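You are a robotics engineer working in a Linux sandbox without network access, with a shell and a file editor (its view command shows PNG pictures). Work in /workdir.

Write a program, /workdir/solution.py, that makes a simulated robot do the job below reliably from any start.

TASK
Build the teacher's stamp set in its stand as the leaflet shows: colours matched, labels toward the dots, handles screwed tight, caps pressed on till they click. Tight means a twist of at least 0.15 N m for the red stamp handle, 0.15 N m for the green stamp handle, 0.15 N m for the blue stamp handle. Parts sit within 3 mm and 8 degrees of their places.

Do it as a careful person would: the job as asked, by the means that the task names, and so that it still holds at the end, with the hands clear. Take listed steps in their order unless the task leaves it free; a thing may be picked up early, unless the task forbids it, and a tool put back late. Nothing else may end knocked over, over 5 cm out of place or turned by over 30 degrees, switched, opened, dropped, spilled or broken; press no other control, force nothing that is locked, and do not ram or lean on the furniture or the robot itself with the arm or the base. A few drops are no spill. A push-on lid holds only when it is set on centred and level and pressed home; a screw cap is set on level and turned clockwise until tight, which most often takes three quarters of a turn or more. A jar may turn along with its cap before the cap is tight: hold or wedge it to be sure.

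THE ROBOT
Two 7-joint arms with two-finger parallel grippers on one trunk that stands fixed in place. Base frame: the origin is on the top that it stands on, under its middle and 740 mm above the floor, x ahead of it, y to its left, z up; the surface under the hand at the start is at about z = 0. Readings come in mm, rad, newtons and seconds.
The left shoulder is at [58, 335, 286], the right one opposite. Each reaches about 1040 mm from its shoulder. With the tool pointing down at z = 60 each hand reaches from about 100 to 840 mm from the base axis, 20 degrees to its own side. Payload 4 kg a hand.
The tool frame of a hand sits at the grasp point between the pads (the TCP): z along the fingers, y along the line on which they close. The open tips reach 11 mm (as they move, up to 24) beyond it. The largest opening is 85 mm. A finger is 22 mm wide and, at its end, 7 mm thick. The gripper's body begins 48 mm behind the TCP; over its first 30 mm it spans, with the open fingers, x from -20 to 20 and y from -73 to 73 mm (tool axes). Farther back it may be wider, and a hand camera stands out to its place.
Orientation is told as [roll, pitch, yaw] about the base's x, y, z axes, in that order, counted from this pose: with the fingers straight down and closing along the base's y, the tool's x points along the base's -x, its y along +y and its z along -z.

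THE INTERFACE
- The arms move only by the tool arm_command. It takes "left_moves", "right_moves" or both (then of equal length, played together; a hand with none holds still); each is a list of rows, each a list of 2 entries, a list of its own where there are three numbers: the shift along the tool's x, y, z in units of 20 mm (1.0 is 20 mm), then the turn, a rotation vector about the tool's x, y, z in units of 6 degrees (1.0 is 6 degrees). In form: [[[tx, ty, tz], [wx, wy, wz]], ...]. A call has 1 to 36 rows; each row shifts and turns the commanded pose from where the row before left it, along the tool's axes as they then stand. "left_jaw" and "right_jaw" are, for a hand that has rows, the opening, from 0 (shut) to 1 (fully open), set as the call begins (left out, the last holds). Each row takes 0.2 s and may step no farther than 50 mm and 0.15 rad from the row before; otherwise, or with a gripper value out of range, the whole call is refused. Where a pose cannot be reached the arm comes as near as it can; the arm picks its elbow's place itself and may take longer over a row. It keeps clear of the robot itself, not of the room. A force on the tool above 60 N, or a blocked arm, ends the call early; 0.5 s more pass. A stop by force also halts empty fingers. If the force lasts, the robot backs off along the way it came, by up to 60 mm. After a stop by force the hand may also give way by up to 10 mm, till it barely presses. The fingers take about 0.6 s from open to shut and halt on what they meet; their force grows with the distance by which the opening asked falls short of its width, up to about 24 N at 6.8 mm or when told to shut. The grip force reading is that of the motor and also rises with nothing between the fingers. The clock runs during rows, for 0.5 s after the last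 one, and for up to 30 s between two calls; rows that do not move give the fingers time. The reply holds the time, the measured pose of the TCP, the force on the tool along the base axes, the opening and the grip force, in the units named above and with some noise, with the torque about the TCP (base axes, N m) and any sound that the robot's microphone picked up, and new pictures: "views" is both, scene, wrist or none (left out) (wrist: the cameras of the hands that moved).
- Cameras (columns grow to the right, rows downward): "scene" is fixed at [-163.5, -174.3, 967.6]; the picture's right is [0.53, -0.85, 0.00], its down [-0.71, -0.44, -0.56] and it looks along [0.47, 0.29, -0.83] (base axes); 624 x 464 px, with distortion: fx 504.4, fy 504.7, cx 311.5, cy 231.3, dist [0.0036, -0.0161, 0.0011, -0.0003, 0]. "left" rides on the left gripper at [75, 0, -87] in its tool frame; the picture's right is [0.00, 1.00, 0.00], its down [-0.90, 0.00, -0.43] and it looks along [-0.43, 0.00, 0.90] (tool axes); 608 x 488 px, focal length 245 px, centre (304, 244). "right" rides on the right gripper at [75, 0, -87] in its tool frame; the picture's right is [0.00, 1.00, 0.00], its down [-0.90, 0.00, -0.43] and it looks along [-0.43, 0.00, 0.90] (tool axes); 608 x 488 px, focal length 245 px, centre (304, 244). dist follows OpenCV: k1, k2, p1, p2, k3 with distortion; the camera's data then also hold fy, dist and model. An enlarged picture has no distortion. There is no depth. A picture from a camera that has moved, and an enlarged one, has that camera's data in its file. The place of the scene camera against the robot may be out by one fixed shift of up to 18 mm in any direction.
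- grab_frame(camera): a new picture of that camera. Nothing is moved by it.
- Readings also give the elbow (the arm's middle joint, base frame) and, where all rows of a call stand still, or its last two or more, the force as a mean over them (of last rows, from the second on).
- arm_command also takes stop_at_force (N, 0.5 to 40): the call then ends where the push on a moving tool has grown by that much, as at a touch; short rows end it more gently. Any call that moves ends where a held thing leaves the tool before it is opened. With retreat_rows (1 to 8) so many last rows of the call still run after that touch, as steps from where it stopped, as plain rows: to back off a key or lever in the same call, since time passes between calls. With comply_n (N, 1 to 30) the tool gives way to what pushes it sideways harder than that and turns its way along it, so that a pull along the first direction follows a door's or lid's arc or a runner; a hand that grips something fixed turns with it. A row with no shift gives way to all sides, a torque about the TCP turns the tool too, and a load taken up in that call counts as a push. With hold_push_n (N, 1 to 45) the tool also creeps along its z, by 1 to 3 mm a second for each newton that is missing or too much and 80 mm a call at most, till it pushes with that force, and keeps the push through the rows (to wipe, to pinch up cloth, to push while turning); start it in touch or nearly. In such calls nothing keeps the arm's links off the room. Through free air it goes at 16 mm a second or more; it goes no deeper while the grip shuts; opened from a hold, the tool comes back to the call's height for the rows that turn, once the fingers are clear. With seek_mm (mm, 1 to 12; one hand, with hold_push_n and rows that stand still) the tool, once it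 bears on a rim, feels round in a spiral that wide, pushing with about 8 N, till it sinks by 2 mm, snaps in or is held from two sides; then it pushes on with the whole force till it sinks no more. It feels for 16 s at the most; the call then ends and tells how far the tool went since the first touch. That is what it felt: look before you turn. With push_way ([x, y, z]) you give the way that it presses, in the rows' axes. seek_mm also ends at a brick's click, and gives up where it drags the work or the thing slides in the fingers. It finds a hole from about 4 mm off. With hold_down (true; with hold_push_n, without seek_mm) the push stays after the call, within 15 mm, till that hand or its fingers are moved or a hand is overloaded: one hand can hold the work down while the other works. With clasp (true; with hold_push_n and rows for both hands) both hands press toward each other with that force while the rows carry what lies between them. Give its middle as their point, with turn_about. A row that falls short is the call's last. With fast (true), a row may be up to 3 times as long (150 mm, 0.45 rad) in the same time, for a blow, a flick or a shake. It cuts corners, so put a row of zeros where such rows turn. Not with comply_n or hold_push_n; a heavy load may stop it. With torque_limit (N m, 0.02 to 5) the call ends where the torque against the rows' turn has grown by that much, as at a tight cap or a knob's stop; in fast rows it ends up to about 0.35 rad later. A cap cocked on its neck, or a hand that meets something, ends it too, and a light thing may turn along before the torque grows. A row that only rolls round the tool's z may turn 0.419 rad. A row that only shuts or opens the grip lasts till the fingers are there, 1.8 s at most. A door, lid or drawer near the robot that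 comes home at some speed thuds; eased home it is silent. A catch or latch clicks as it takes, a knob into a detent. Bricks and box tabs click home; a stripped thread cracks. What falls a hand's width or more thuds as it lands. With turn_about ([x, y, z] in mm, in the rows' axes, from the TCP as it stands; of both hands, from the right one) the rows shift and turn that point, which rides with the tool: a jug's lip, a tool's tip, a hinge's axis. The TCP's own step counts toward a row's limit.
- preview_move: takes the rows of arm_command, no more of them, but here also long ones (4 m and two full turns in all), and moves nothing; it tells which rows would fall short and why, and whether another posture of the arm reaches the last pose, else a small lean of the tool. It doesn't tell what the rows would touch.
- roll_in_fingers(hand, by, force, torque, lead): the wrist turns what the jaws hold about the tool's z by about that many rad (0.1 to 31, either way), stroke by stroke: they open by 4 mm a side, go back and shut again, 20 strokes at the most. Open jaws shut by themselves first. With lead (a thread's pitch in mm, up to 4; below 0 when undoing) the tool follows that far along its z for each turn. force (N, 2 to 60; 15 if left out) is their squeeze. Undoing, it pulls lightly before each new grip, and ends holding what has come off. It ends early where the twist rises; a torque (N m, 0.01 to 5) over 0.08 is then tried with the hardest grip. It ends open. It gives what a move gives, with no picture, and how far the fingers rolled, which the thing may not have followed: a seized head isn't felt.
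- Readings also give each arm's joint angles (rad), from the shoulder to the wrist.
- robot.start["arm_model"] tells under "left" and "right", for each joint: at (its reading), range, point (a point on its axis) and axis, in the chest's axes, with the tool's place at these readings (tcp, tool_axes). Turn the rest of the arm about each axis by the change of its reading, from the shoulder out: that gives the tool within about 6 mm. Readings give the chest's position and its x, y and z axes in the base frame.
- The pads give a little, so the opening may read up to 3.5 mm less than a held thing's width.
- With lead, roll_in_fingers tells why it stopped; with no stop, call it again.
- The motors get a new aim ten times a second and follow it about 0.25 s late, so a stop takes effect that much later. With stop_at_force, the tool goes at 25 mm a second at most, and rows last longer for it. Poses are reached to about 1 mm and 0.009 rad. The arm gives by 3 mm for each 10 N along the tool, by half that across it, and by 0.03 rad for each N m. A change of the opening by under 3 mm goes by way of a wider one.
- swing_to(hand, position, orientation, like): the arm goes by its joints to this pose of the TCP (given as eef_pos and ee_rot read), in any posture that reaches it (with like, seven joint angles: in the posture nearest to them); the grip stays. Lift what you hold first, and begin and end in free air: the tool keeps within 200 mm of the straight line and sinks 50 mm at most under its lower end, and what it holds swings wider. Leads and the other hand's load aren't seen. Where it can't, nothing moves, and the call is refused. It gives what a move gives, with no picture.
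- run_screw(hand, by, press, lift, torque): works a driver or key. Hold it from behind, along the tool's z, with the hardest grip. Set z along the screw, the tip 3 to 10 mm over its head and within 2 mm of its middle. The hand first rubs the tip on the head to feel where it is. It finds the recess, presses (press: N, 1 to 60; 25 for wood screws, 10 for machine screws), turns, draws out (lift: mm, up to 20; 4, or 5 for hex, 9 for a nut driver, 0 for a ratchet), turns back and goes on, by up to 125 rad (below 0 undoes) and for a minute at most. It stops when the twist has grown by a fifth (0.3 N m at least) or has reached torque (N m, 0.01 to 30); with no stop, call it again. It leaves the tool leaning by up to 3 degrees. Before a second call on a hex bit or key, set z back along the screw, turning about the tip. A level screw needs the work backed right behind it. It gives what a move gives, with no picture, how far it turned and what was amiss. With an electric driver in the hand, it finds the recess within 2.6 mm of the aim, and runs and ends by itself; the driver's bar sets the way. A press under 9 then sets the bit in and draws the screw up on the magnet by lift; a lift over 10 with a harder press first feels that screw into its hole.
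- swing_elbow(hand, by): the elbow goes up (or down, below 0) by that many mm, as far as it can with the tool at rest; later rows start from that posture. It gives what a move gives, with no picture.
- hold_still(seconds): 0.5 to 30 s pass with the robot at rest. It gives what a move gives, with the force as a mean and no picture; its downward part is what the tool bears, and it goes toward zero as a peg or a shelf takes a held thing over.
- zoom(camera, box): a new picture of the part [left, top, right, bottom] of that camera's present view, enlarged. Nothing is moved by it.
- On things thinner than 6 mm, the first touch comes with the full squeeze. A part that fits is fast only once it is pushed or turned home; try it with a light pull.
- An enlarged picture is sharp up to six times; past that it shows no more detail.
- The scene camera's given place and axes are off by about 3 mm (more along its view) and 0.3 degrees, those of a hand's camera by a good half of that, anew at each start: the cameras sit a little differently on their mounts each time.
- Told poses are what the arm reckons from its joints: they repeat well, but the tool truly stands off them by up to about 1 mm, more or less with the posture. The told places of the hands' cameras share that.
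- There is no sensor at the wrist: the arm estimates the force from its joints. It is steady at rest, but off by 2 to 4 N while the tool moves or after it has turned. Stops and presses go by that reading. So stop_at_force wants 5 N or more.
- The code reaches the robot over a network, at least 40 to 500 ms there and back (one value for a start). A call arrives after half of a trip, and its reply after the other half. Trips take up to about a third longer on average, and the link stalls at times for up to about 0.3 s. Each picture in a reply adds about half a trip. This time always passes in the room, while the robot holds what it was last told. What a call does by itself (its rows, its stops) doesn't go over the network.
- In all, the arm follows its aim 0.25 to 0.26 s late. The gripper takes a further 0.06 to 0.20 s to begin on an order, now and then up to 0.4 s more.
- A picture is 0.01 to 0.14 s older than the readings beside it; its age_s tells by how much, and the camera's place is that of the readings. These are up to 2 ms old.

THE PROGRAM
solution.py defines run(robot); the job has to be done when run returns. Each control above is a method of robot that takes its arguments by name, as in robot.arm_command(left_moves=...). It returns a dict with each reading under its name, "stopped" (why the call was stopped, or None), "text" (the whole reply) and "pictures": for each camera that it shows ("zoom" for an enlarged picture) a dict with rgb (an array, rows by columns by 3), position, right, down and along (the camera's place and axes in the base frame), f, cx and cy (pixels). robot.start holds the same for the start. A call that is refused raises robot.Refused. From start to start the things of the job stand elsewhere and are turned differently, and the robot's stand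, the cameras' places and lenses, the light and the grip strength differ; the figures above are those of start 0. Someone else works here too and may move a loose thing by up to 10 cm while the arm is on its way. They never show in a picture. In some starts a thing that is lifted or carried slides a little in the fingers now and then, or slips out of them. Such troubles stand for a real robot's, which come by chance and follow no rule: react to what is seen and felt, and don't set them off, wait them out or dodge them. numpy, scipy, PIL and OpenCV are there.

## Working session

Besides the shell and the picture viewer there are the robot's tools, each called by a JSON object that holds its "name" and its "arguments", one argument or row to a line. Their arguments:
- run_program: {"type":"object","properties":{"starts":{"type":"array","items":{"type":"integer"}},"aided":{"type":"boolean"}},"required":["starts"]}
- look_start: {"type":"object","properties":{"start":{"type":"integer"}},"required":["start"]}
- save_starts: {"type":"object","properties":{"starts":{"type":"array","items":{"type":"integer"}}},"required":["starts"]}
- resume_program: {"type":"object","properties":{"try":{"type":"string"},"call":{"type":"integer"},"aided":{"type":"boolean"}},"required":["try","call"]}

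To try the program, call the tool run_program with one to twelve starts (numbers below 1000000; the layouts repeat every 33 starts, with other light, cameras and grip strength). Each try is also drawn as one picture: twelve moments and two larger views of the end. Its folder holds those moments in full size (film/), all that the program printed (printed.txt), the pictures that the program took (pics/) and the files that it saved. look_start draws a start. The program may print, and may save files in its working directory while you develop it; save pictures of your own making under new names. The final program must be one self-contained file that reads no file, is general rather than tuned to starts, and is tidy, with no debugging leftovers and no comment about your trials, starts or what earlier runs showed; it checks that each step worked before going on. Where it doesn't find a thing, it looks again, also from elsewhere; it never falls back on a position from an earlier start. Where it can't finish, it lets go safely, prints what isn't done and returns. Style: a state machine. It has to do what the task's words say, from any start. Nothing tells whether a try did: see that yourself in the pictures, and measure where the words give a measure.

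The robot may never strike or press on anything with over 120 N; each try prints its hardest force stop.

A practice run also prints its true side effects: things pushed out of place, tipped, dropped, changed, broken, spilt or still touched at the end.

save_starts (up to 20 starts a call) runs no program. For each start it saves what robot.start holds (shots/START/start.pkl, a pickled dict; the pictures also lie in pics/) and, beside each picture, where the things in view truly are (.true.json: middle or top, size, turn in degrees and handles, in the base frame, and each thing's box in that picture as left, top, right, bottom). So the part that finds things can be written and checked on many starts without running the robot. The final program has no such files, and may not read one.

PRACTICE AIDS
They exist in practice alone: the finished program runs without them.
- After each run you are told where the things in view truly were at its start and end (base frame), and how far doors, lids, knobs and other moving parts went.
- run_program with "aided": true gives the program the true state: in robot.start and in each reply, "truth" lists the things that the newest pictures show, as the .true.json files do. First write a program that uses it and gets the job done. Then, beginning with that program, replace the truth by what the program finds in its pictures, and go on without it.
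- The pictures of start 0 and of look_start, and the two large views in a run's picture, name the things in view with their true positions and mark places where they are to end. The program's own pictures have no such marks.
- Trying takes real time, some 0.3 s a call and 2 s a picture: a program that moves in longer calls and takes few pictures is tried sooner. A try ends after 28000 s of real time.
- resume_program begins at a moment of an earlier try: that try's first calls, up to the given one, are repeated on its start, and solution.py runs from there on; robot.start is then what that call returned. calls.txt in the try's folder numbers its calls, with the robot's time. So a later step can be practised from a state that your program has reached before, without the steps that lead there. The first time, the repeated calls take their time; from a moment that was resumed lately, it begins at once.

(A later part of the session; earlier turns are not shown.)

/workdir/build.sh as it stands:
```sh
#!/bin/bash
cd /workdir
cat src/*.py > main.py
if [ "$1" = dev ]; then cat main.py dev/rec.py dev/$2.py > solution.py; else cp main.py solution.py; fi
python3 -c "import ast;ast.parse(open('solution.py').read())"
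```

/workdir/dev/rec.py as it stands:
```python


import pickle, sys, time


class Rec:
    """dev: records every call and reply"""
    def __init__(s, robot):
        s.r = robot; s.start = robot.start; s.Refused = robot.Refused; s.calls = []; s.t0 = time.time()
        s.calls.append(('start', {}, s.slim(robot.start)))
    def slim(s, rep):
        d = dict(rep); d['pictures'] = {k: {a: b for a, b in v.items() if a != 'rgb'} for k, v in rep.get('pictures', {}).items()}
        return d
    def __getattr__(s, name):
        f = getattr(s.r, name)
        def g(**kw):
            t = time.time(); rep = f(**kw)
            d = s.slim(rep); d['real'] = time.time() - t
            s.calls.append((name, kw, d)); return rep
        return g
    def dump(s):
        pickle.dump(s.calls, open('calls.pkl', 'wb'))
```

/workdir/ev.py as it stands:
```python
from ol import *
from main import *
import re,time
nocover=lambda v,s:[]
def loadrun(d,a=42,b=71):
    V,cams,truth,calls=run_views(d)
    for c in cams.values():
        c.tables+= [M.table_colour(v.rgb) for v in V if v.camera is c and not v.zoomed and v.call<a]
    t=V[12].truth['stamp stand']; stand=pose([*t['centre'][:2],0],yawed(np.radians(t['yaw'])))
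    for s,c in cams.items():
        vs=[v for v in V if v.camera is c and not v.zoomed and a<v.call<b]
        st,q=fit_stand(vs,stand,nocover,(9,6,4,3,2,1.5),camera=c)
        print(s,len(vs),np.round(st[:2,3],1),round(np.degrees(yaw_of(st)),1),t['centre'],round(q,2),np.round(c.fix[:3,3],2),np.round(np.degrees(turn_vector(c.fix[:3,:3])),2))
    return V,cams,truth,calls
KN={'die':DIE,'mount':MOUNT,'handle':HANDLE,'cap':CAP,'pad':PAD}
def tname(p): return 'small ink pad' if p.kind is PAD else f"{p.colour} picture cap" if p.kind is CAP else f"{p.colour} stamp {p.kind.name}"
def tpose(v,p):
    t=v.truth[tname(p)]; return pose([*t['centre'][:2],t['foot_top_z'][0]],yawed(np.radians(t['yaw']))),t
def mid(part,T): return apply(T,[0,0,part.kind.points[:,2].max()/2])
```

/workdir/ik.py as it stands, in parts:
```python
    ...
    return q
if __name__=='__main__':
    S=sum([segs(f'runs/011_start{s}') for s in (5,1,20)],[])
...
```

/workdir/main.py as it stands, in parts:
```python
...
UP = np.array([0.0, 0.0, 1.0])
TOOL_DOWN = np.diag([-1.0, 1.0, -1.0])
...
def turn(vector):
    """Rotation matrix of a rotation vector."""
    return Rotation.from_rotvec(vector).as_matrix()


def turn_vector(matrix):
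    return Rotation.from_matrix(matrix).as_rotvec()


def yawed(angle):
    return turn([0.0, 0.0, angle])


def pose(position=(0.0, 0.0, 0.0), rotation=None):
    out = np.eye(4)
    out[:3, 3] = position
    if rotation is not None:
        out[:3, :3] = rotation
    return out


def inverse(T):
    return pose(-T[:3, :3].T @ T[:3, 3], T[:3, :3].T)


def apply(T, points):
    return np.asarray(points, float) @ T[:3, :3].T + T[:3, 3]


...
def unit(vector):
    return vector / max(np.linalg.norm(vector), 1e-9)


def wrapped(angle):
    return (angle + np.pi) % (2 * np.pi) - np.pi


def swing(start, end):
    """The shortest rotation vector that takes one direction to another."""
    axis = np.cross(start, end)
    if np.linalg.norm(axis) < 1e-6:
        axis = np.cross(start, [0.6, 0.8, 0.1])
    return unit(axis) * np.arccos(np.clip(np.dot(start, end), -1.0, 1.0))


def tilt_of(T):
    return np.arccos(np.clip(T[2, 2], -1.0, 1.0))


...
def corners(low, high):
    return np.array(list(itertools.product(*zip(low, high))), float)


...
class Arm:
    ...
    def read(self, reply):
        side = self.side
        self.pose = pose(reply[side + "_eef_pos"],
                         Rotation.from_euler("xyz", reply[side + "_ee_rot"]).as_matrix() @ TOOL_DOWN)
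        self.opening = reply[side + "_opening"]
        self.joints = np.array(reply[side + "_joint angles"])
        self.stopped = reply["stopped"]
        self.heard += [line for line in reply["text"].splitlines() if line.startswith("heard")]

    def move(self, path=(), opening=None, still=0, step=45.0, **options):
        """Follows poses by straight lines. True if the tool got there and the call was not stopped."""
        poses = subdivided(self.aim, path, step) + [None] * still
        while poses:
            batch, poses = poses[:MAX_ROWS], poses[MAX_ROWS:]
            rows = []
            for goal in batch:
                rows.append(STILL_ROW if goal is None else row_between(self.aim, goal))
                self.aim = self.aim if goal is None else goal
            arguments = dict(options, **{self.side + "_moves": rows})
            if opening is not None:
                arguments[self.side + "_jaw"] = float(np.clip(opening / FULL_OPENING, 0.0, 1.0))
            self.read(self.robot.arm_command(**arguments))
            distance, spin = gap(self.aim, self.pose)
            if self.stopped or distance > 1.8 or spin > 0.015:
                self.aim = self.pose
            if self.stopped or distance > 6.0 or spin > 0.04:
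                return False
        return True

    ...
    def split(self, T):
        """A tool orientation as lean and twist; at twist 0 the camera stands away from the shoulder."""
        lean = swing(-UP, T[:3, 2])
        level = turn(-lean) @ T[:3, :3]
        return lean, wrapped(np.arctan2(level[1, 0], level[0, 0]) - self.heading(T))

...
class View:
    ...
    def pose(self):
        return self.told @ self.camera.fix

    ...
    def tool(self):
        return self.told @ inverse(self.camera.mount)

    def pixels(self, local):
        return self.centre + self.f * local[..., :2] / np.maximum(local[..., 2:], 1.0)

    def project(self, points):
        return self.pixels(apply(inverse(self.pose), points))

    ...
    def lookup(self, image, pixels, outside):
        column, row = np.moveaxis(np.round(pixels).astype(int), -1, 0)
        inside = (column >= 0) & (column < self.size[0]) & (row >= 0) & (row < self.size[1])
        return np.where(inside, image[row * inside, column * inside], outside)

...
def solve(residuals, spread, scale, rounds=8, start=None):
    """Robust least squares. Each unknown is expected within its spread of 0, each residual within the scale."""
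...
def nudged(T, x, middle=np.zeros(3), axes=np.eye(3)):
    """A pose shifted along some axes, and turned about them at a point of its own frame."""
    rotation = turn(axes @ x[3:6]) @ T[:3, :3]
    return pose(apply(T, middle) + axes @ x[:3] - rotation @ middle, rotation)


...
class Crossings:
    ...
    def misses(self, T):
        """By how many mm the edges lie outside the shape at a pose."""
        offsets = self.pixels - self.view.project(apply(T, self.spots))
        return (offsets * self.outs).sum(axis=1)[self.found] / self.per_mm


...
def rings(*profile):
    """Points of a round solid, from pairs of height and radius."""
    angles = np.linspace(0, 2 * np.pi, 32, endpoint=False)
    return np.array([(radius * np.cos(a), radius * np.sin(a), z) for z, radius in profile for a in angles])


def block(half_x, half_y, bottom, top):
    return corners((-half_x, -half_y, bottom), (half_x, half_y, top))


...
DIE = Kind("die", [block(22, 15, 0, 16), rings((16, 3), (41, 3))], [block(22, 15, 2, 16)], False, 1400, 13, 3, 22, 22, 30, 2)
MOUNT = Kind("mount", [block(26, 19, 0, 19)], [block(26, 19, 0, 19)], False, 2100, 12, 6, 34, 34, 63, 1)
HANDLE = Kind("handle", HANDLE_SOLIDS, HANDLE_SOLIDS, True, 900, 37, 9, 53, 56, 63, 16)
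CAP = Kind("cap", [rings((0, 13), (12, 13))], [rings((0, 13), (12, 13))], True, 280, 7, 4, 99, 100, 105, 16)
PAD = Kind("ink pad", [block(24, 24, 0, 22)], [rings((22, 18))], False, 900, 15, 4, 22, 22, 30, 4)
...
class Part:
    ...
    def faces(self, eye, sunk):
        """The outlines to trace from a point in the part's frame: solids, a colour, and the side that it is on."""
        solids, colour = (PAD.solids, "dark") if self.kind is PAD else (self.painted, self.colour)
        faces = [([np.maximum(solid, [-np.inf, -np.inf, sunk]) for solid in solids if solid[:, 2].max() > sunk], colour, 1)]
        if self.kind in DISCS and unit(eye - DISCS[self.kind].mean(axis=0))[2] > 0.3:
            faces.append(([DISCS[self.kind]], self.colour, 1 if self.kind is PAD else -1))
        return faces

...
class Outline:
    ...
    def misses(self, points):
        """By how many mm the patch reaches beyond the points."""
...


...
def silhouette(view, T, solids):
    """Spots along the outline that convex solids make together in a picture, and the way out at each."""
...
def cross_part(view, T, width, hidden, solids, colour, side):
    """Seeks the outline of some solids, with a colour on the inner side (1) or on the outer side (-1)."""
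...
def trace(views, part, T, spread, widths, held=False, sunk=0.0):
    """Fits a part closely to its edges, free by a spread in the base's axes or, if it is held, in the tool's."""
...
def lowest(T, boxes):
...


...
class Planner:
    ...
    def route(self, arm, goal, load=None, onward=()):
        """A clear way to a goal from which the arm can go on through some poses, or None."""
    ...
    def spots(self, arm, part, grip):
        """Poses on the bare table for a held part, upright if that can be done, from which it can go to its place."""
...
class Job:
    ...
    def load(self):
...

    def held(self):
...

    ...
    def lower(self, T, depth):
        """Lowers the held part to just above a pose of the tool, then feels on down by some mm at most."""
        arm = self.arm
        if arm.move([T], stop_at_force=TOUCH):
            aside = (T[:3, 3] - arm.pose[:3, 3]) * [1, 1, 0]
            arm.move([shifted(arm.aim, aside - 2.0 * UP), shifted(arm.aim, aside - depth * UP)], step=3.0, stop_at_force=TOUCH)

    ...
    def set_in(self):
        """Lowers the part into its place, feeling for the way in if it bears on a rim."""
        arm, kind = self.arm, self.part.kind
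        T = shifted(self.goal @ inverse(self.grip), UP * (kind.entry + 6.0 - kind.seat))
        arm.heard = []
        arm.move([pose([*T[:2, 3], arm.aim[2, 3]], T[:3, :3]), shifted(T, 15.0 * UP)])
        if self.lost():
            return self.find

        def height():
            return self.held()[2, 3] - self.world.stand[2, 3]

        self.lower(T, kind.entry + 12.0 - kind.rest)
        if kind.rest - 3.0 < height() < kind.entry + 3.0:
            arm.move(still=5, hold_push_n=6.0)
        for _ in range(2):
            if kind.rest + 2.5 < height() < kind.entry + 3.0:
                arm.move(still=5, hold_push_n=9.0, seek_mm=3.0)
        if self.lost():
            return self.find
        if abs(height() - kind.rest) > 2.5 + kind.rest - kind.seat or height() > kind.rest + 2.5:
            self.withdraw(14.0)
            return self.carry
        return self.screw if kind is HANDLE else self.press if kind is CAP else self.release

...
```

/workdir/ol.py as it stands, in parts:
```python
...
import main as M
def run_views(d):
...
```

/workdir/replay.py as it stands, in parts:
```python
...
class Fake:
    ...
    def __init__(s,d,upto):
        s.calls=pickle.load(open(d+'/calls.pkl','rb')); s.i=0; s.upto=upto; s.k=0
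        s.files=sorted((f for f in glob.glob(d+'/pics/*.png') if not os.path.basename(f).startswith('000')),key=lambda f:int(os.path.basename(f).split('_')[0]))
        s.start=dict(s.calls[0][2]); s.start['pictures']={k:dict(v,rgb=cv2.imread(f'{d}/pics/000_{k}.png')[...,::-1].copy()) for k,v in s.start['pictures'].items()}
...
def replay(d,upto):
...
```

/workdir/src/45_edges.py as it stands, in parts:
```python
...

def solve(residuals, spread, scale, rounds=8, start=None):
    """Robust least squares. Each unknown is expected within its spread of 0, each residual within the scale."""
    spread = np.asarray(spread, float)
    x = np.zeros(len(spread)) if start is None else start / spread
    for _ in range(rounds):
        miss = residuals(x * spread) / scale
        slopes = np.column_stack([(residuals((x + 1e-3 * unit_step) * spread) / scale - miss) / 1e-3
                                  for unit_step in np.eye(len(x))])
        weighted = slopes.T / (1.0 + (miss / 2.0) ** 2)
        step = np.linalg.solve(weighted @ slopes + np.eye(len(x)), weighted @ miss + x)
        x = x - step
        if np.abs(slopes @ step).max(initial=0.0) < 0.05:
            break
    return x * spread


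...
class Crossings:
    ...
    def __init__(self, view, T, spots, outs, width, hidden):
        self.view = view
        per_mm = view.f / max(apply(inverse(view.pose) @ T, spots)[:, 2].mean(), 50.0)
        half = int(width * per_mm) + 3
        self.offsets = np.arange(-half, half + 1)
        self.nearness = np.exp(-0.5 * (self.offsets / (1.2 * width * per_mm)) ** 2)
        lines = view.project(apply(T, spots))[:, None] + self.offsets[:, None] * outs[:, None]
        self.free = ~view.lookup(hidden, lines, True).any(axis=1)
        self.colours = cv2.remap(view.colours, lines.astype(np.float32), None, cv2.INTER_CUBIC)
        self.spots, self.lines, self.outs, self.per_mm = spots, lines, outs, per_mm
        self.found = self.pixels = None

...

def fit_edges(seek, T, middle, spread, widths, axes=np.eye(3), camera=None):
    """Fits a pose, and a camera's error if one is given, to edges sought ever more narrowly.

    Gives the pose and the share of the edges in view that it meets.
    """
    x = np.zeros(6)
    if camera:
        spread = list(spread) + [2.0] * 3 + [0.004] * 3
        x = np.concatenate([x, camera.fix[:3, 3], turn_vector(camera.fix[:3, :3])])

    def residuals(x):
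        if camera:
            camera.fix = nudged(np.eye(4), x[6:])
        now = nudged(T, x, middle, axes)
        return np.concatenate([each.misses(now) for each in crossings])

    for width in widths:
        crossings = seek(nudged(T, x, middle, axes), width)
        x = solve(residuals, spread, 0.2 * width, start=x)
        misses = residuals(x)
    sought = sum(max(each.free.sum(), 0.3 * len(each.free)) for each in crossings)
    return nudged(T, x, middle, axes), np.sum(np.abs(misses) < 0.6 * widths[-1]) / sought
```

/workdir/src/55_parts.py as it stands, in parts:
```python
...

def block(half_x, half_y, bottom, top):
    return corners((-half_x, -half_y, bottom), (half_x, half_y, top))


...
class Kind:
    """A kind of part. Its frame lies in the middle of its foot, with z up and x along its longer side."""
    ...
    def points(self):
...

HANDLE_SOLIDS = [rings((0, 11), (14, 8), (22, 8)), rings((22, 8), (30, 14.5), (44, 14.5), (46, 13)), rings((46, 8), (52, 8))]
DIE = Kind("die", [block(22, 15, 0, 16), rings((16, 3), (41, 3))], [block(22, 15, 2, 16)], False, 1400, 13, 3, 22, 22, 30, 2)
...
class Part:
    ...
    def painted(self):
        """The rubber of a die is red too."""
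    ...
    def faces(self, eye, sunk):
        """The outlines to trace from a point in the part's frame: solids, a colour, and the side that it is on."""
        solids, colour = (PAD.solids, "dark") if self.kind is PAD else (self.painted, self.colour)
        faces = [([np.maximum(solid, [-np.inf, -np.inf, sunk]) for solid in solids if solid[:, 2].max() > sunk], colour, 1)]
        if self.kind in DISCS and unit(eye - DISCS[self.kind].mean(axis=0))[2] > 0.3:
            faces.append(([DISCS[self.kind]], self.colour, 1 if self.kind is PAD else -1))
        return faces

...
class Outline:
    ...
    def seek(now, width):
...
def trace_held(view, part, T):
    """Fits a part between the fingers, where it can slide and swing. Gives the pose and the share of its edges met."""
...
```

```bash
cd /workdir
cat > /tmp/a.py <<'E'
import sys; sys.path.insert(0,'/workdir')
from ev import *
def draw(v,part,T,col,img):
    for face in part.faces(apply(inverse(T),v.pose[:3,3]),0):
        sp,_=silhouette(v,T,face[0])
        for p in v.project(apply(T,sp)): cv2.circle(img,tuple(np.round(p).astype(int)),1,col,-1)
ims=[]
V,cams,truth,calls=run_views('runs/011_start1')
v=[v for v in V if v.call==381][0]; img=v.rgb.copy(); p=Part('blue',HANDLE)
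draw(v,p,pose((524.2,456.3,80.3),yawed(np.radians(-44.4))),(255,255,0),img) if 0 else None
ims.append(img)
ims.append([v for v in V if v.call==404][0].rgb)
V,cams,truth,calls=run_views('runs/011_start0')
zs=[v for v in V if v.zoomed and v.call>500]
print([(v.call) for v in zs])
for c in sys.argv[1:]:
    ims.append([v for v in V if v.call==int(c)][0].rgb)
while len(ims)%3: ims.append(ims[0]*0)
m=np.vstack([np.hstack(ims[i:i+3]) for i in range(0,len(ims),3)])
cv2.imwrite('v/a.png',cv2.resize(m,None,fx=.75,fy=.75,interpolation=cv2.INTER_AREA)[...,::-1])
E
grep -n "cap\|pad" runs/011_start0/log.txt | grep -E "PICK|CHECK|VERIFY|trace " | cut -c1-120 | sed -n '1,4p;10,18p'
```

```text
289:[446 1025s] PICK blue cap right cpu 108 real 1346
293:[453 1044s] CHECK_GRIP blue cap right cpu 109 real 1370
306:[465 1061s] VERIFY blue cap right cpu 109 real 1405
308:[468 1064s]    trace blue cap (293.7,196.2,97.9 y-110.9 t3.5) moved [-0.6  0.   0.5] 3.6d q 0.81 ERR [-1.4 -0.1 -1.1
343:[512 1153s] CHECK_GRIP red cap left cpu 130 real 1542
354:[528 1176s] PICK red cap left cpu 137 real 1576
358:[535 1196s] CHECK_GRIP red cap left cpu 138 real 1592
369:[546 1212s] VERIFY red cap left cpu 138 real 1613
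371:[549 1214s]    trace red cap (372.7,167.0,98.0 y-110.7 t3.7) moved [-0.1  0.2  0.4] 3.7d q 0.85 ERR [-0.7  0.2 -1. ]
377:[556 1228s] PICK ink pad left cpu 148 real 1643
381:[563 1243s] CHECK_GRIP ink pad left cpu 148 real 1658
391:[582 1283s] PICK ink pad right cpu 158 real 1715
395:[589 1298s] CHECK_GRIP ink pad right cpu 158 real 1730
```

```bash
cd /workdir && python3 /tmp/a.py 454 468 555 564 | tail -1
```

```text
[501, 503, 505, 508, 513, 516, 524, 526, 528, 531, 536, 540, 549, 552, 554, 556, 559, 564, 567, 578, 580, 582, 585, 590, 594, 604, 609, 614, 619, 622, 624, 626, 629, 634, 638, 647, 652, 657, 662, 665, 667, 669, 672, 677, 681, 691, 696, 701, 706, 709, 711, 713, 716, 721, 725]Traceback (most recent call last):
  File "/tmp/a.py", line 17, in <module>
    ims.append([v for v in V if v.call==int(c)][0].rgb)
               ~~~~~~~~~~~~~~~~~~~~~~~~~~~~~~~~^^^
IndexError: list index out of range
```

View /workdir/v/a.png

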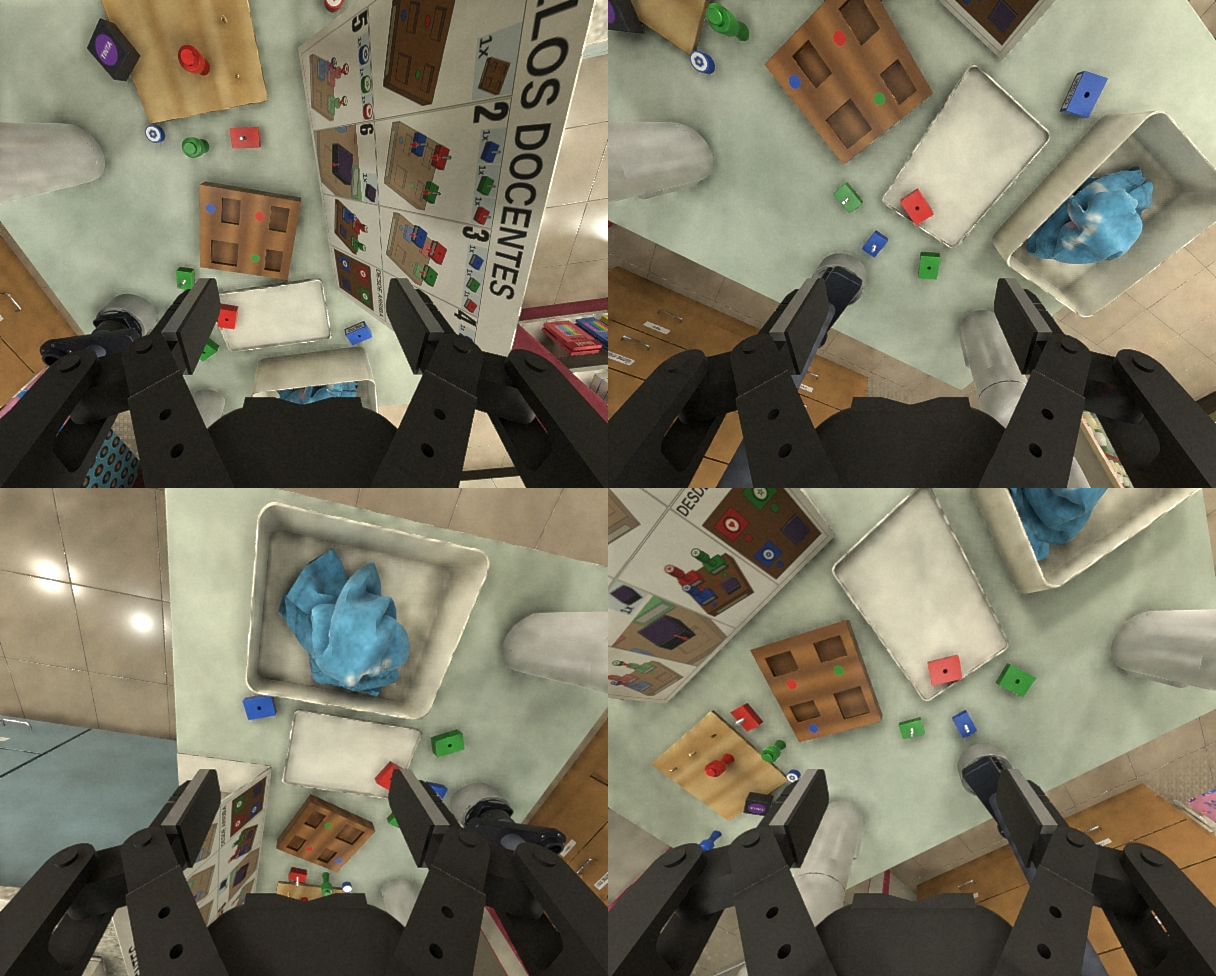

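```bash
cd /workdir && python3 /tmp/a.py 536 549 559 564 | tail -1 | cut -c1-20
```

```text
[501, 503, 505, 508,
```

View /workdir/v/a.png

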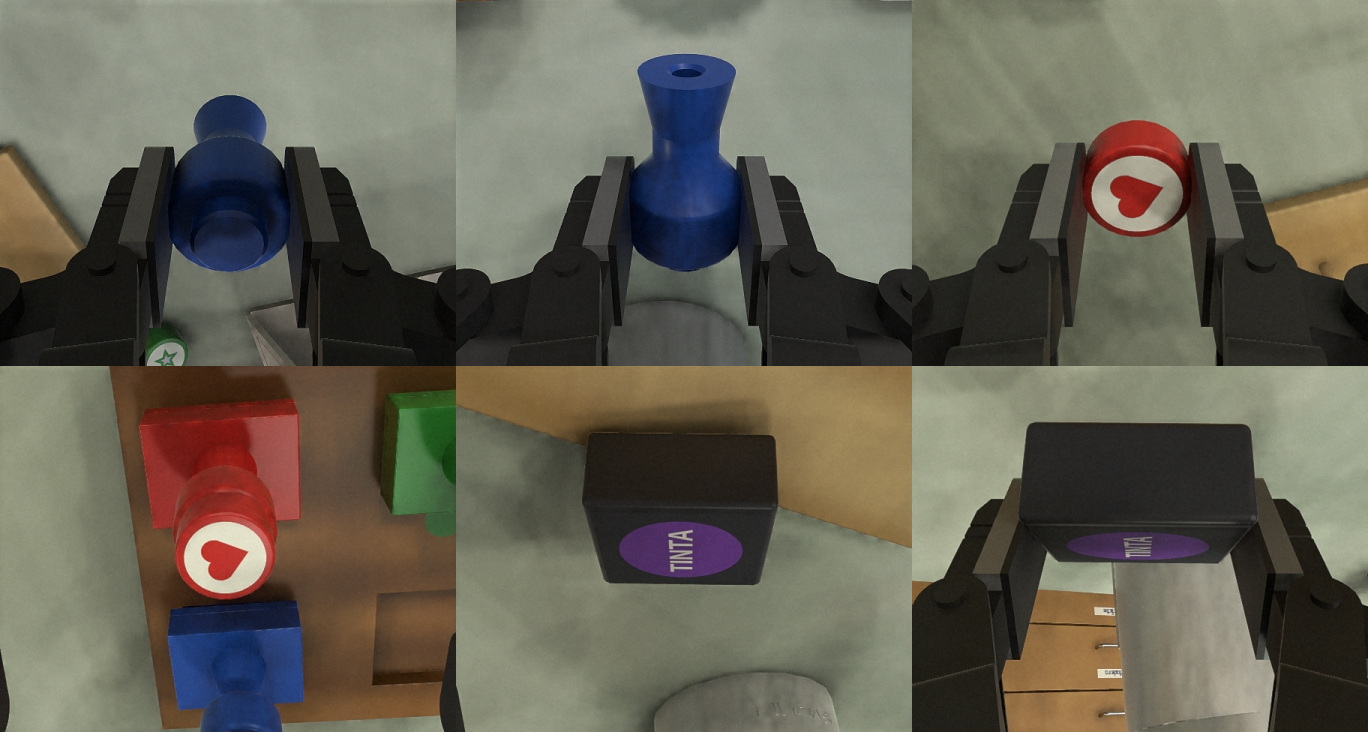

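```bash
cd /workdir && cat > cache.py <<'E'
"""cache calibrated zoomed views with the log context: v/cache_RUN.pkl"""
from ev import *
import pickle,sys
def states(d):
    out=[]
    for l in open(d+'/log.txt'):
        m=re.match(r'\[(\d+) \d+s\] ([A-Z_]+) (.*?) ?(left|right)? cpu',l)
        if m: out.append((int(m[1]),m[2],m[3]))
    return out
def get(d):
    st=states(d); a=[c for c,s,_ in st if s=='CALIBRATE'][0]; b=[c for c,s,_ in st if s=='NEXT_PART'][0]
    V,cams,truth,calls=loadrun(d,a,b+1)
    for v in V:
        _,v.state,name=[x for x in st if x[0]<v.call][-1]
        w=name.split(); v.part=None if len(w)<2 else Part('purple',PAD) if w[1]=='pad' else Part(w[0],KN[w[1]])
    return V
E
cat > /tmp/a.py <<'E'
import sys; sys.path.insert(0,'/workdir')
from cache import *
import main
def measure(views,part,faces_of,params,steps):
    """joint gauss-newton over shape params with per-view xy/yaw"""
    params=np.array(params,float)
    for it,width in enumerate((2.5,1.5,1.0,0.8)):
        rows=[];rhs=[]
        for v in views:
            T=v.T
            def meas(p,T,cr=None):
                return [cross_part(v,T,width,v.fingers,*f) for f in faces_of(p,part)]
            cr=meas(params,T)
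            # outline displacement per parameter via support function along each normal
            for k,c in enumerate(cr):
                sol=faces_of(params,part)[k]; side=sol[2]
                miss=c.misses(T); pix=c.pixels[c.found]; out=c.outs[c.found]*side
                def sup(p,T): 
                    P=v.project(apply(T,np.vstack(faces_of(p,part)[k][0]))); return (P@out.T).max(0)/c.per_mm*side
                s0=sup(params,T)
                Jp=np.array([(sup(params+.05*e,T)-s0)/.05 for e in np.eye(len(params))]).T
                Jx=np.array([(sup(params,nudged(T,.01*np.eye(6)[a],part.kind.middle))-s0)/.01 for a in (0,1,5)]).T
                v.acc=getattr(v,'acc',[]) if k else []; v.acc.append((Jp,Jx,miss))
        H=np.eye(len(params))*1e-3; g=np.zeros(len(params))
        for v in views:
            Jp,Jx,m=[np.concatenate(x) for x in zip(*v.acc)]; w=1/(1+(m/(.3*width))**2)
            A=np.linalg.inv((Jx.T*w)@Jx+np.eye(3)*np.array([1e-3,1e-3,10])); B=(Jp.T*w)@Jx
            H+=(Jp.T*w)@Jp-B@A@B.T; g+=(Jp.T*w)@m-B@A@((Jx.T*w)@m); v.sol=(A,B,(Jx.T*w)@m); v.m=m
        d=np.linalg.solve(H,g); params=params+d
        for v in views:
            A,B,r=v.sol; x=A@(r-B.T@d); v.T=nudged(v.T,np.array([x[0],x[1],0,0,0,x[2]]),part.kind.middle)
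        print(np.round(params,2),round(np.median(np.abs(np.concatenate([v.m for v in views]))),3))
ALL=[]
for s in (0,4,5,9): ALL+=[v for v in get(f'runs/011_start{s}') if v.zoomed and v.part and v.state in('FIND','PICK','VERIFY','READ_LABEL')]
def pick(kind,states=('FIND','PICK','READ_LABEL')):
    out=[]
    for v in ALL:
        if v.part.kind is kind and v.state in states and tname(v.part) in v.truth:
            T,t=tpose(v,v.part); px=v.project(mid(v.part,T))
            if t['tilt']==0 and (np.abs(px-v.size/2)<v.size/3).all() and T[2,3]<10: v.T=T; out.append(v)
    return out
def bev(h,b,z0,z1): return np.vstack([block(h[0],h[1]-b,z0+b,z1-b),block(h[0]-b,h[1],z0+b,z1-b),block(h[0]-b,h[1]-b,z0,z1)])
vs=pick(PAD); print('pad',len(vs))
measure(vs,vs[0].part,lambda p,part:[([bev((p[0],p[0]),p[1],0,22)],'dark',1),([rings((p[3],p[2]))],'purple',1)],[24,1,18,22],0)
for kind,f,p0 in ((CAP,lambda p,part:[([rings((0,p[0]),(12-p[1],p[0]),(12,p[0]-p[1]))],part.colour,1),([rings((p[3],p[2]))],part.colour,-1)],[13,.6,11,12]),
     (MOUNT,lambda p,part:[([bev(p[:2],p[2],0,p[3])],part.colour,1)],[26,19,.4,19]),
     (DIE,lambda p,part:[([bev(p[:2],p[2],p[3],p[4])],part.colour,1)],[22,15,.4,2,16])):
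    for col in (('blue','green') if kind is DIE else ('blue','green','red')):
        vs=[v for v in pick(kind) if v.part.colour==col]; print(kind.name,col,len(vs))
        measure(vs,vs[0].part,f,p0,0)
E
python3 /tmp/a.py | awk 'NR>8' | awk '/^[a-z]/{print; n=0; next} {n++; if(n==4) print}'
```

```text
pad 36
[23.6   1.06 16.89 22.38] 0.09
cap blue 16
[12.56 -0.3  10.58 13.17] 0.057
cap green 20
[12.85  0.2  10.61 12.62] 0.05
cap red 24
[ 1.280e+01 -1.000e-02  1.063e+01  1.271e+01] 0.067
mount blue 20
[25.85 18.91  0.39 18.99] 0.144
mount green 20
[25.84 18.88  0.56 19.81] 0.113
mount red 20
[25.89 18.93  0.54 19.56] 0.144
die blue 20
[21.73 14.74  0.71  3.65 18.31] 0.12
die green 18
[21.45 14.43  0.48  5.31 20.14] 0.209
```

```bash
cd /workdir && cat > /tmp/a.py <<'E'
import sys; sys.path.insert(0,'/workdir')
from cache import *
V=[v for v in get('runs/011_start1') if v.zoomed and v.part and v.part.kind is HANDLE]
part=Part('blue',HANDLE); rows=[]
log=open('runs/011_start1/log.txt').read()
for m in re.finditer(r'\[(\d+) \d+s\]    retrace \(([-\d.]+),([-\d.]+),([-\d.]+) y([-\d.]+) t(8[\d.]+)\)',log):
    c=int(m[1]); v=[v for v in V if v.call==c][0]; t=v.truth[tname(part)]
    foot=np.array([float(x) for x in m.groups()[1:4]]); ax=unit(np.array(t['centre'])-foot)
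    T=pose(foot,turn(swing(UP,ax)))
    T,q=trace([v],part,T,[3,3,.3,.05,.05,.05],(4,2,1))
    cr=cross_part(v,T,2.0,v.fingers,*part.faces(np.array([0,0,100.]),0)[0])
    sp=cr.spots[cr.found]; rows+=list(zip(sp[:,2],np.hypot(*sp[:,:2].T),cr.misses(T)))
rows=np.array(rows); print(len(rows))
for z in np.arange(0,53,2):
    k=(np.abs(rows[:,0]-z)<1)&(rows[:,1]>1)
    if k.sum(): print(z,k.sum(),round(np.median(rows[k,1]),1),round(np.median(rows[k,2]),2),end=' | ')
v=[v for v in V if v.call==399][0]; 
cv2.imwrite('v/a.png',np.hstack([cv2.resize(x.rgb[60:430,120:490],None,fx=1.8,fy=1.8,interpolation=cv2.INTER_CUBIC) for x in [v,[v for v in V if v.call==381][0]]])[...,::-1])
E
python3 /tmp/a.py
```

```text
left 4 [324.  126.1] 90.8 [324.0, 125.0, 15.0] 0.94 [ 1.52 -2.2  -4.06] [-0.2  -0.19 -0.21]
right 4 [323.3 126.5] 90.7 [324.0, 125.0, 15.0] 0.93 [-1.67 -1.49  0.16] [-0.31  0.25  0.05]
1259
0 254 11.0 -0.08 | 2 27 10.7 -0.22 | 4 28 10.4 -0.36 | 6 25 10.2 -0.51 | 8 27 9.9 -0.68 | 10 28 9.6 -0.78 | 12 25 9.4 -1.02 | 14 26 9.1 -0.89 | 16 28 8.8 -0.78 | 18 22 8.6 -0.47 | 20 18 8.3 -0.36 | 22 12 8.6 0.01 | 24 20 9.8 -0.04 | 26 20 11.3 -0.02 | 28 31 12.9 -0.14 | 30 126 14.4 -0.25 | 32 29 14.5 -0.26 | 34 22 14.5 -0.25 | 36 29 14.5 -0.24 | 38 29 14.5 -0.25 | 40 22 14.5 -0.26 | 42 29 14.5 -0.27 | 44 111 14.4 -0.02 | 46 95 13.0 0.17 | 50 6 8.0 0.29 | 52 170 8.0 -0.24 | 
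```

View /workdir/v/a.png

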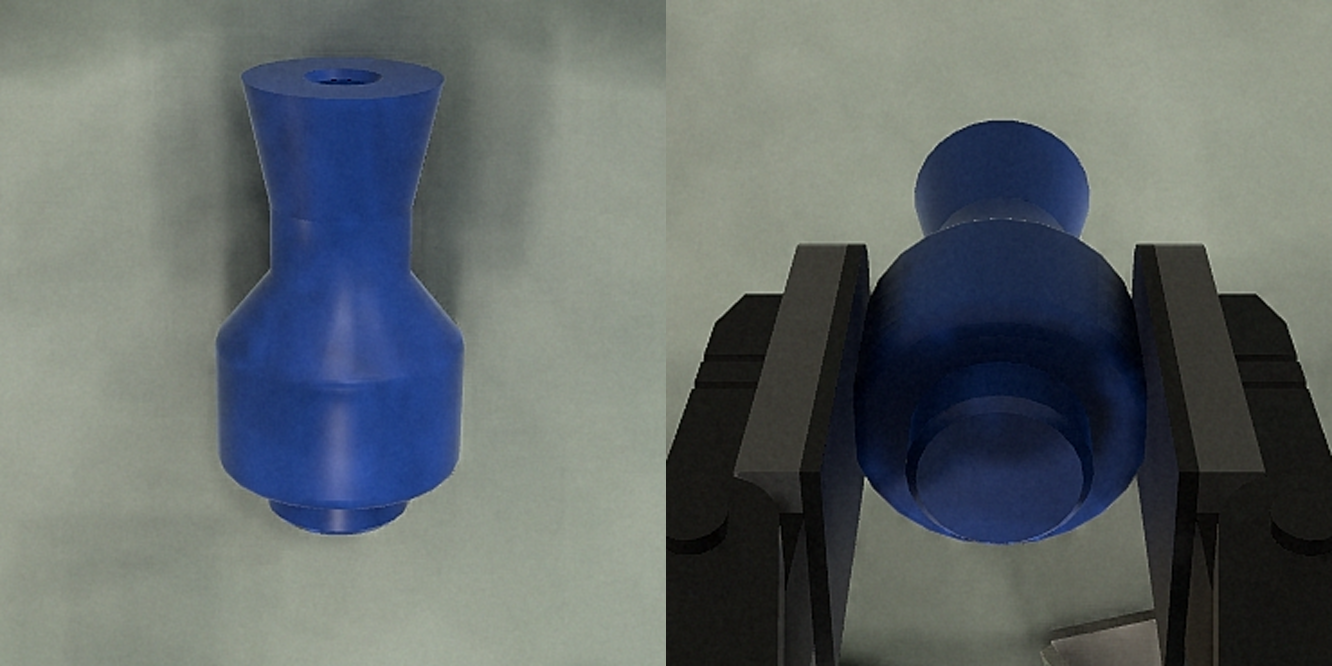

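```bash
cd /workdir && cat > slides.py <<'E'
import pickle,numpy as np,sys,re
from main import *
def slides(d):
    calls=pickle.load(open(d+'/calls.pkl','rb')); hold={}; n=0; out=[]; last={}
    for i,(nm,kw,r) in enumerate(calls[1:],1):
        if 'left_opening' not in r: continue
        tr={t['name']:t for t in r.get('truth') or [] if 'tilt' in t}
        for s in('left','right'):
            T=pose(r[s+'_eef_pos'],Rotation.from_euler('xyz',r[s+'_ee_rot']).as_matrix()@TOOL_DOWN)
            if kw.get(s+'_jaw') is not None:
                hold.pop(s,None)
                if kw[s+'_jaw']==0 and tr:
                    name=min(tr,key=lambda k:np.linalg.norm(tr[k]['centre']-T[:3,3])); hold[s]=[name,apply(inverse(T),tr[name]['centre']),r[s+'_opening']]; n+=1
            elif s in hold and hold[s][0] in tr and nm=='arm_command':
                p=apply(inverse(T),tr[hold[s][0]]['centre']); dd=p-hold[s][1]; hold[s][1]=p
                if np.linalg.norm(dd)>2.4 and not any(k in kw for k in('stop_at_force','hold_push_n')): out.append(f"slide {i} {hold[s][0]} {np.round(dd,1)} w{r[s+'_opening']}")
        for k,t in tr.items():
            if k in last and k not in [h[0] for h in hold.values()] and last[k][1]>=i-3 and last[k][2]==0 and np.linalg.norm(np.subtract(t['centre'],last[k][0]))>9: out.append(f"MOVED {i} {k} {last[k][0]}->{t['centre']} t{t['tilt']}")
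            last[k]=(t['centre'],i,int(k in [h[0] for h in hold.values()]))
    return n,out
if __name__=='__main__':
    for d in sys.argv[1:]:
        n,o=slides(d); print(d,n,'holds'); [print('   ',x) for x in o[:14]]
E
python3 slides.py runs/010_* runs/011_*
```

```text
runs/010_start0 10 holds
    MOVED 99 stamp stand [311.0, 146.0, 15.0]->[317.0, 138.0, 15.0] t0
    MOVED 582 blue stamp die [301.0, 187.0, 43.0]->[299.0, 183.0, 99.0] t1
    MOVED 582 blue stamp mount [301.0, 187.0, 44.0]->[298.0, 183.0, 100.0] t1
    MOVED 584 blue stamp die [299.0, 183.0, 99.0]->[300.0, 187.0, 131.0] t2
    MOVED 584 blue stamp mount [298.0, 183.0, 100.0]->[300.0, 187.0, 132.0] t2
    MOVED 588 blue stamp die [300.0, 187.0, 131.0]->[304.0, 192.0, 75.0] t5
    MOVED 588 blue stamp mount [300.0, 187.0, 132.0]->[303.0, 192.0, 76.0] t5
    MOVED 590 blue stamp die [304.0, 192.0, 75.0]->[303.0, 193.0, 55.0] t5
    MOVED 590 blue stamp mount [303.0, 192.0, 76.0]->[302.0, 192.0, 55.0] t5
    MOVED 594 blue stamp die [303.0, 195.0, 48.0]->[301.0, 190.0, 105.0] t10
    MOVED 594 blue stamp mount [302.0, 194.0, 49.0]->[300.0, 189.0, 106.0] t10
    MOVED 596 blue stamp die [301.0, 190.0, 105.0]->[317.0, 217.0, 175.0] t9
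    MOVED 596 blue stamp mount [300.0, 189.0, 106.0]->[316.0, 216.0, 176.0] t9
    MOVED 600 blue stamp die [316.0, 217.0, 174.0]->[305.0, 194.0, 75.0] t8
runs/010_start4 12 holds
    MOVED 187 green stamp die [37.0, 156.0, 21.0]->[123.0, 183.0, 21.0] t0
runs/011_start0 19 holds
    slide 192 red stamp die [0.  0.2 3. ] w44.0
    slide 299 red stamp mount [ 0.1 -0.9  4.1] w52.0
    slide 589 small ink pad [0.4 0.3 5.7] w48.0
    slide 592 small ink pad [-0.1 -0.5  3.2] w48.0
runs/011_start1 23 holds
runs/011_start20 14 holds
    MOVED 518 red stamp mount [48.0, -422.0, 10.0]->[73.0, -395.0, 10.0] t1
    MOVED 521 red stamp mount [73.0, -395.0, 10.0]->[84.0, -383.0, 10.0] t0
runs/011_start4 18 holds
runs/011_start5 26 holds
    MOVED 129 green stamp die [562.0, 42.0, 21.0]->[559.0, -13.0, 21.0] t0
    MOVED 143 red stamp mount [581.0, -79.0, 10.0]->[579.0, -73.0, 22.0] t25
    MOVED 144 red stamp mount [579.0, -73.0, 22.0]->[579.0, -74.0, 10.0] t0
runs/011_start9 21 holds
    MOVED 201 stamp stand [413.0, 30.0, 15.0]->[407.0, 22.0, 15.0] t0
```

```bash
cd /workdir
cp -r src src_v2 && python3 - <<'E'
import re
p='/workdir/src/45_edges.py'; s=open(p).read()
s=s.replace('''def solve(residuals, spread, scale, rounds=8, start=None):
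    """Robust least squares. Each unknown is expected within its spread of 0, each residual within the scale."""
''','''def solve(residuals, spread, scale, rounds=8, start=None):
    """Robust least squares. Each unknown is expected within its spread of 0, each residual within the scale.

    Neighbouring residuals share their errors, so all together weigh no more than a few dozen.
    """
''')
s=s.replace('''        weighted = slopes.T / (1.0 + (miss / 2.0) ** 2)
''','''        weighted = slopes.T / (1.0 + (miss / 2.0) ** 2) * min(1.0, 60.0 / max(len(miss), 1))
''')
s=s.replace('''        self.free = ~view.lookup(hidden, lines, True).any(axis=1)
''','''        self.free = ~view.lookup(hidden, lines, True).any(axis=1)
        self.due = ~view.lookup(view.fingers, lines, False).any(axis=1)
''')
old=s[s.index('def fit_edges'):]
new='''def fit_edges(seek, T, middle, spread, widths, axes=np.eye(3), camera=None):
    """Fits a pose, and a camera's error if one is given, to edges sought ever more narrowly.

    All edges may seem a little swollen or shrunk. Gives the pose and the share of the edges in view that it meets.
    """
    x, spread = np.zeros(7), list(spread) + [0.1]
    if camera:
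        spread += [2.0] * 3 + [0.004] * 3
        x = np.concatenate([x, camera.fix[:3, 3], turn_vector(camera.fix[:3, :3])])

    def residuals(x):
        if camera:
            camera.fix = nudged(np.eye(4), x[7:])
        now = nudged(T, x, middle, axes)
        return np.concatenate([each.misses(now) for each in crossings]) - x[6]

    for width in widths:
        crossings = seek(nudged(T, x, middle, axes), width)
        x = solve(residuals, spread, 0.2 * width, start=x)
        misses = residuals(x)
    met = (np.abs(misses) < 0.6 * widths[-1]) & np.concatenate([each.due[each.found] for each in crossings])
    sought = sum(max((each.free & each.due).sum(), 0.3 * len(each.free)) for each in crossings)
    return nudged(T, x, middle, axes), met.sum() / sought
'''
s=s.replace(old,new); open(p,'w').write(s)

p='/workdir/src/55_parts.py'; s=open(p).read()
s=s.replace('''def block(half_x, half_y, bottom, top):
    return corners((-half_x, -half_y, bottom), (half_x, half_y, top))
''','''def block(half_x, half_y, bottom, top, bevel=0.0):
    insets = bevel * (1.0 - np.eye(3)) if bevel else np.zeros((1, 3))
    return np.vstack([corners((-half_x, -half_y, bottom) + inset, (half_x, half_y, top) - inset) for inset in insets])
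''')
old=s[s.index('HANDLE_SOLIDS = '):s.index('WAYS = ')]
new='''HANDLE_SOLIDS = [rings((0, 10.9), (14, 7.9)), rings((14, 7.9), (22, 7.9)),
                 rings((22, 7.9), (30, 14.3), (44, 14.3), (46, 13.2)), rings((46, 8), (50.8, 8), (52, 7.2))]
RUBBER, STUD = block(21.3, 14.3, 0, 3), rings((17, 3), (41, 3))
DIE = Kind("die", [block(22, 15, 0, 17), STUD], [block(21.8, 14.8, 3, 17, 0.5)], False, 1400, 13, 3, 22, 22, 30, 2)
MOUNT = Kind("mount", [block(26, 19, 0, 19)], [block(25.9, 18.9, 0, 19, 0.5)], False, 2100, 12, 6, 34, 34, 63, 1)
HANDLE = Kind("handle", HANDLE_SOLIDS, HANDLE_SOLIDS, True, 900, 37, 9, 53, 56, 63, 16)
CAP = Kind("cap", [rings((0, 13), (12, 13))], [rings((0, 12.8), (12, 12.8))], True, 280, 7, 4, 99, 100, 105, 16)
PAD = Kind("ink pad", [block(24, 24, 0, 22)], [rings((22, 16.9))], False, 900, 15, 4, 22, 22, 30, 4)
PAD_BOX = block(23.7, 23.7, 0, 22, 1.1)
DISCS = {CAP: rings((12.2, 10.6)), PAD: PAD.painted[0]}
'''
s=s.replace(old,new)
s=s.replace('(PAD.solids, "dark") if','([PAD_BOX], "dark") if')
open(p,'w').write(s)
E
./build.sh
cat > hv.py <<'E'
"""evaluate held fits on recorded pictures"""
from cache import *
import sys
def held_cases(d):
    V=get(d); out=[]
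    for v in V:
        if v.zoomed and v.state in('CHECK_GRIP','CARRY','SET_DOWN') and tname(v.part) in v.truth:
            t=v.truth[tname(v.part)]; k=v.part.kind; tool=v.tool
            if t['tilt']>6 or np.linalg.norm(tool[:3,3]-t['centre'])>60: continue
            yaw=np.radians(t['yaw'])
            if not k.round:
                ty=np.arctan2(tool[1,1],tool[0,1]); yaw=ty+np.round(wrapped(yaw-ty)/(np.pi/2))*np.pi/2
            T=pose(t['centre']-UP*k.points[:,2].max()/2,yawed(yaw)); v.T=T; v.t=t; out.append(v)
    return out
if __name__=='__main__':
    C=sum([held_cases(f'runs/011_start{s}') for s in (0,1,4,5,9,20)],[])
    pickle.dump(C,open('v/held.pkl','wb'))
E
python3 hv.py | tail -12 | cut -c1-120
cat > /tmp/a.py <<'E'
import sys; sys.path.insert(0,'/workdir')
from cache import *
C=pickle.load(open('v/held.pkl','rb')); rng=np.random.default_rng(0)
for k in KN.values():
    R=[]
    for v in C:
        if v.part.kind.name!=k.name: continue
        p=Part(v.part.colour,k)
        for trial in range(2):
            x=np.array([0,0,0,0,0,0.]) if not trial else np.array([rng.uniform(-4,4),0,rng.uniform(-7,2),0,rng.uniform(-.2,.2),0])
            T,q=trace_held(v,p,nudged(v.T,x,k.waist*UP,v.tool[:3,:3]))
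            R.append([trial,q,*(v.tool[:3,:3].T@(mid(p,T)-v.t['centre'])),np.degrees(tilt_of(T))-v.t['tilt'],v.call])
    R=np.array(R)
    for t in (0,1):
        r=R[R[:,0]==t]; print(k.name,t,len(r),'q',np.round(np.percentile(r[:,1],[0,10,50]),2),'mean',np.round(r[:,2:6].mean(0),1),'sd',np.round(r[:,2:6].std(0),1),'max',np.round(np.abs(r[:,2:6]).max(0),1))
E
python3 /tmp/a.py
```

```text
left 4 [310.3 146.2] -110.0 [311.0, 146.0, 15.0] 0.92 [ 0.58  0.3  -2.12] [-0.07  0.   -0.01]
right 4 [310.3 146.7] -109.7 [311.0, 146.0, 15.0] 0.92 [-0.09 -0.79 -0.  ] [ 0.13 -0.02 -0.01]
left 4 [324.  126.1] 90.7 [324.0, 125.0, 15.0] 0.94 [ 1.29 -1.85 -4.28] [-0.14 -0.16 -0.11]
right 4 [323.3 126.5] 90.6 [324.0, 125.0, 15.0] 0.92 [-1.22 -1.1  -0.02] [-0.24  0.15  0.09]
left 4 [322.5 210.7] 8.8 [323.0, 211.0, 15.0] 0.94 [ 2.03 -0.39  2.12] [ 0.03 -0.12 -0.09]
right 4 [322.1 210.7] 8.8 [323.0, 211.0, 15.0] 0.9 [-1.13 -1.83 -1.06] [-0.03 -0.17 -0.06]
left 4 [415.   7.] 1.0 [415.0, 7.0, 15.0] 0.92 [-0.31  0.14  0.91] [0.04 0.1  0.04]
right 4 [414.1   5.9] 0.8 [415.0, 7.0, 15.0] 0.94 [-0.33  2.31  0.12] [0.1  0.15 0.08]
left 4 [416.3  30.6] 0.3 [415.0, 30.0, 15.0] 0.96 [-1.19  0.02  0.46] [ 0.07 -0.09 -0.01]
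right 4 [415.9  30.5] 0.1 [415.0, 30.0, 15.0] 0.96 [0.85 1.3  0.61] [ 0.16 -0.04 -0.03]
left 4 [ 152.3 -110.2] -6.5 [152.0, -110.0, 15.0] 0.96 [ 0.36 -0.56  3.15] [-0.15 -0.07 -0.04]
right 4 [ 151.4 -110.7] -6.6 [152.0, -110.0, 15.0] 0.92 [-0.43  0.2  -2.63] [-0.12 -0.04 -0.01]
die 0 56 q [0.77 0.88 0.94] mean [ 0.2 -0.2 -0.3  0.8] sd [0.7 0.6 0.7 1.1] max [2.2 1.6 1.8 4.3]
die 1 56 q [0.78 0.87 0.93] mean [ 0.2 -0.2 -0.3  1.1] sd [1.2 0.7 0.8 2.4] max [ 6.6  1.6  2.7 15.7]
mount 0 50 q [0.92 0.99 1.  ] mean [ 0.1 -0.  -0.5  0.5] sd [0.9 0.7 0.6 0.4] max [1.9 1.5 2.2 1.5]
mount 1 50 q [0.71 0.95 1.  ] mean [ 0.1 -0.  -0.7  1.9] sd [1.2 0.7 1.7 5.5] max [ 5.   1.5 10.5 26.3]
handle 0 65 q [0.8  0.85 0.9 ] mean [ 2.   0.2 -2.9  0.4] sd [2.7 0.6 3.6 2.9] max [7.2 1.4 9.2 6.6]
handle 1 65 q [0.74 0.83 0.9 ] mean [ 1.8  0.1 -3.1  1.9] sd [2.6 0.6 3.6 5.6] max [ 7.4  1.4  9.1 26.9]
cap 0 28 q [0.92 0.98 1.  ] mean [ 0.4 -0.1 -0.5 -0. ] sd [0.4 0.6 0.4 1.9] max [1.4 1.3 1.4 2.9]
cap 1 28 q [0.92 0.98 1.  ] mean [ 0.4 -0.1 -0.5 -0. ] sd [0.5 0.7 0.4 1.9] max [1.4 1.3 1.4 2.9]
ink pad 0 25 q [0.8  0.86 0.97] mean [-0.2  0.1 -0.3 -0. ] sd [0.7 0.8 0.4 0.6] max [1.5 1.6 0.9 1.1]
ink pad 1 25 q [0.78 0.87 0.97] mean [-0.2  0.1 -0.3 -0. ] sd [0.7 0.8 0.4 0.6] max [1.5 1.6 0.9 1.1]
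```

```bash
cd /workdir && cat > /tmp/a.py <<'E'
import sys; sys.path.insert(0,'/workdir')
from cache import *
C=pickle.load(open('v/held.pkl','rb')); ims=[]; k=HANDLE
for v in C:
    if v.part.kind.name!=k.name: continue
    p=Part(v.part.colour,k); T,q=trace_held(v,p,v.T); e=v.tool[:3,:3].T@(mid(p,T)-v.t['centre'])
    print(p.colour[0],np.round(e[2],1),end='; ')
    if abs(e[2])>5 and len(ims)<3 and p.colour not in [c for c,_ in ims]:
        img=cv2.resize(np.clip(255*(v.rgb/255.)**.6,0,255).astype(np.uint8),None,fx=2,fy=2)
        cr=cross_part(v,T,.8,v.fingers&False,*p.faces(np.array([0,0,100.]),0)[0])
        for a in v.project(apply(v.T,silhouette(v,v.T,p.painted)[0])): cv2.circle(img,tuple(np.round(a*2+.5).astype(int)),1,(255,255,255),-1)
        for a,f in zip(cr.pixels,cr.found): cv2.circle(img,tuple(np.round(a*2+.5).astype(int)),2,(255,255,0) if f else (255,0,255),-1)
        ims.append((p.colour,img[180:800,380:840]))
cv2.imwrite('v/a.png',np.hstack([i for _,i in ims])[...,::-1])
E
python3 /tmp/a.py
```

```text
b -0.2; b -0.8; g 0.3; g 0.1; r -1.0; r -9.0; b 0.1; b 2.7; b -0.1; b -6.2; b -7.1; b 0.1; b -7.9; b -7.6; b 0.6; b -5.9; b -6.6; b -0.6; b -5.5; b -6.1; b -1.0; b -0.3; b 0.3; b 0.1; g -0.2; g -0.5; r -8.0; r -8.6; r -1.5; r 0.8; b 1.0; b -7.6; b -7.7; b -0.9; b -6.6; b -7.0; b -1.1; b -6.5; b -6.8; b -6.9; b -0.4; b -0.4; b 0.8; g 0.3; g -0.4; r -7.1; r -0.4; r -0.4; r 0.6; b -0.3; b -9.1; b -0.3; b -0.6; g -0.5; g 0.9; g -0.6; g 0.5; r -0.3; r -9.2; r -8.4; r -7.9; r -7.6; r -7.4; r -0.2; r -0.6; 
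```

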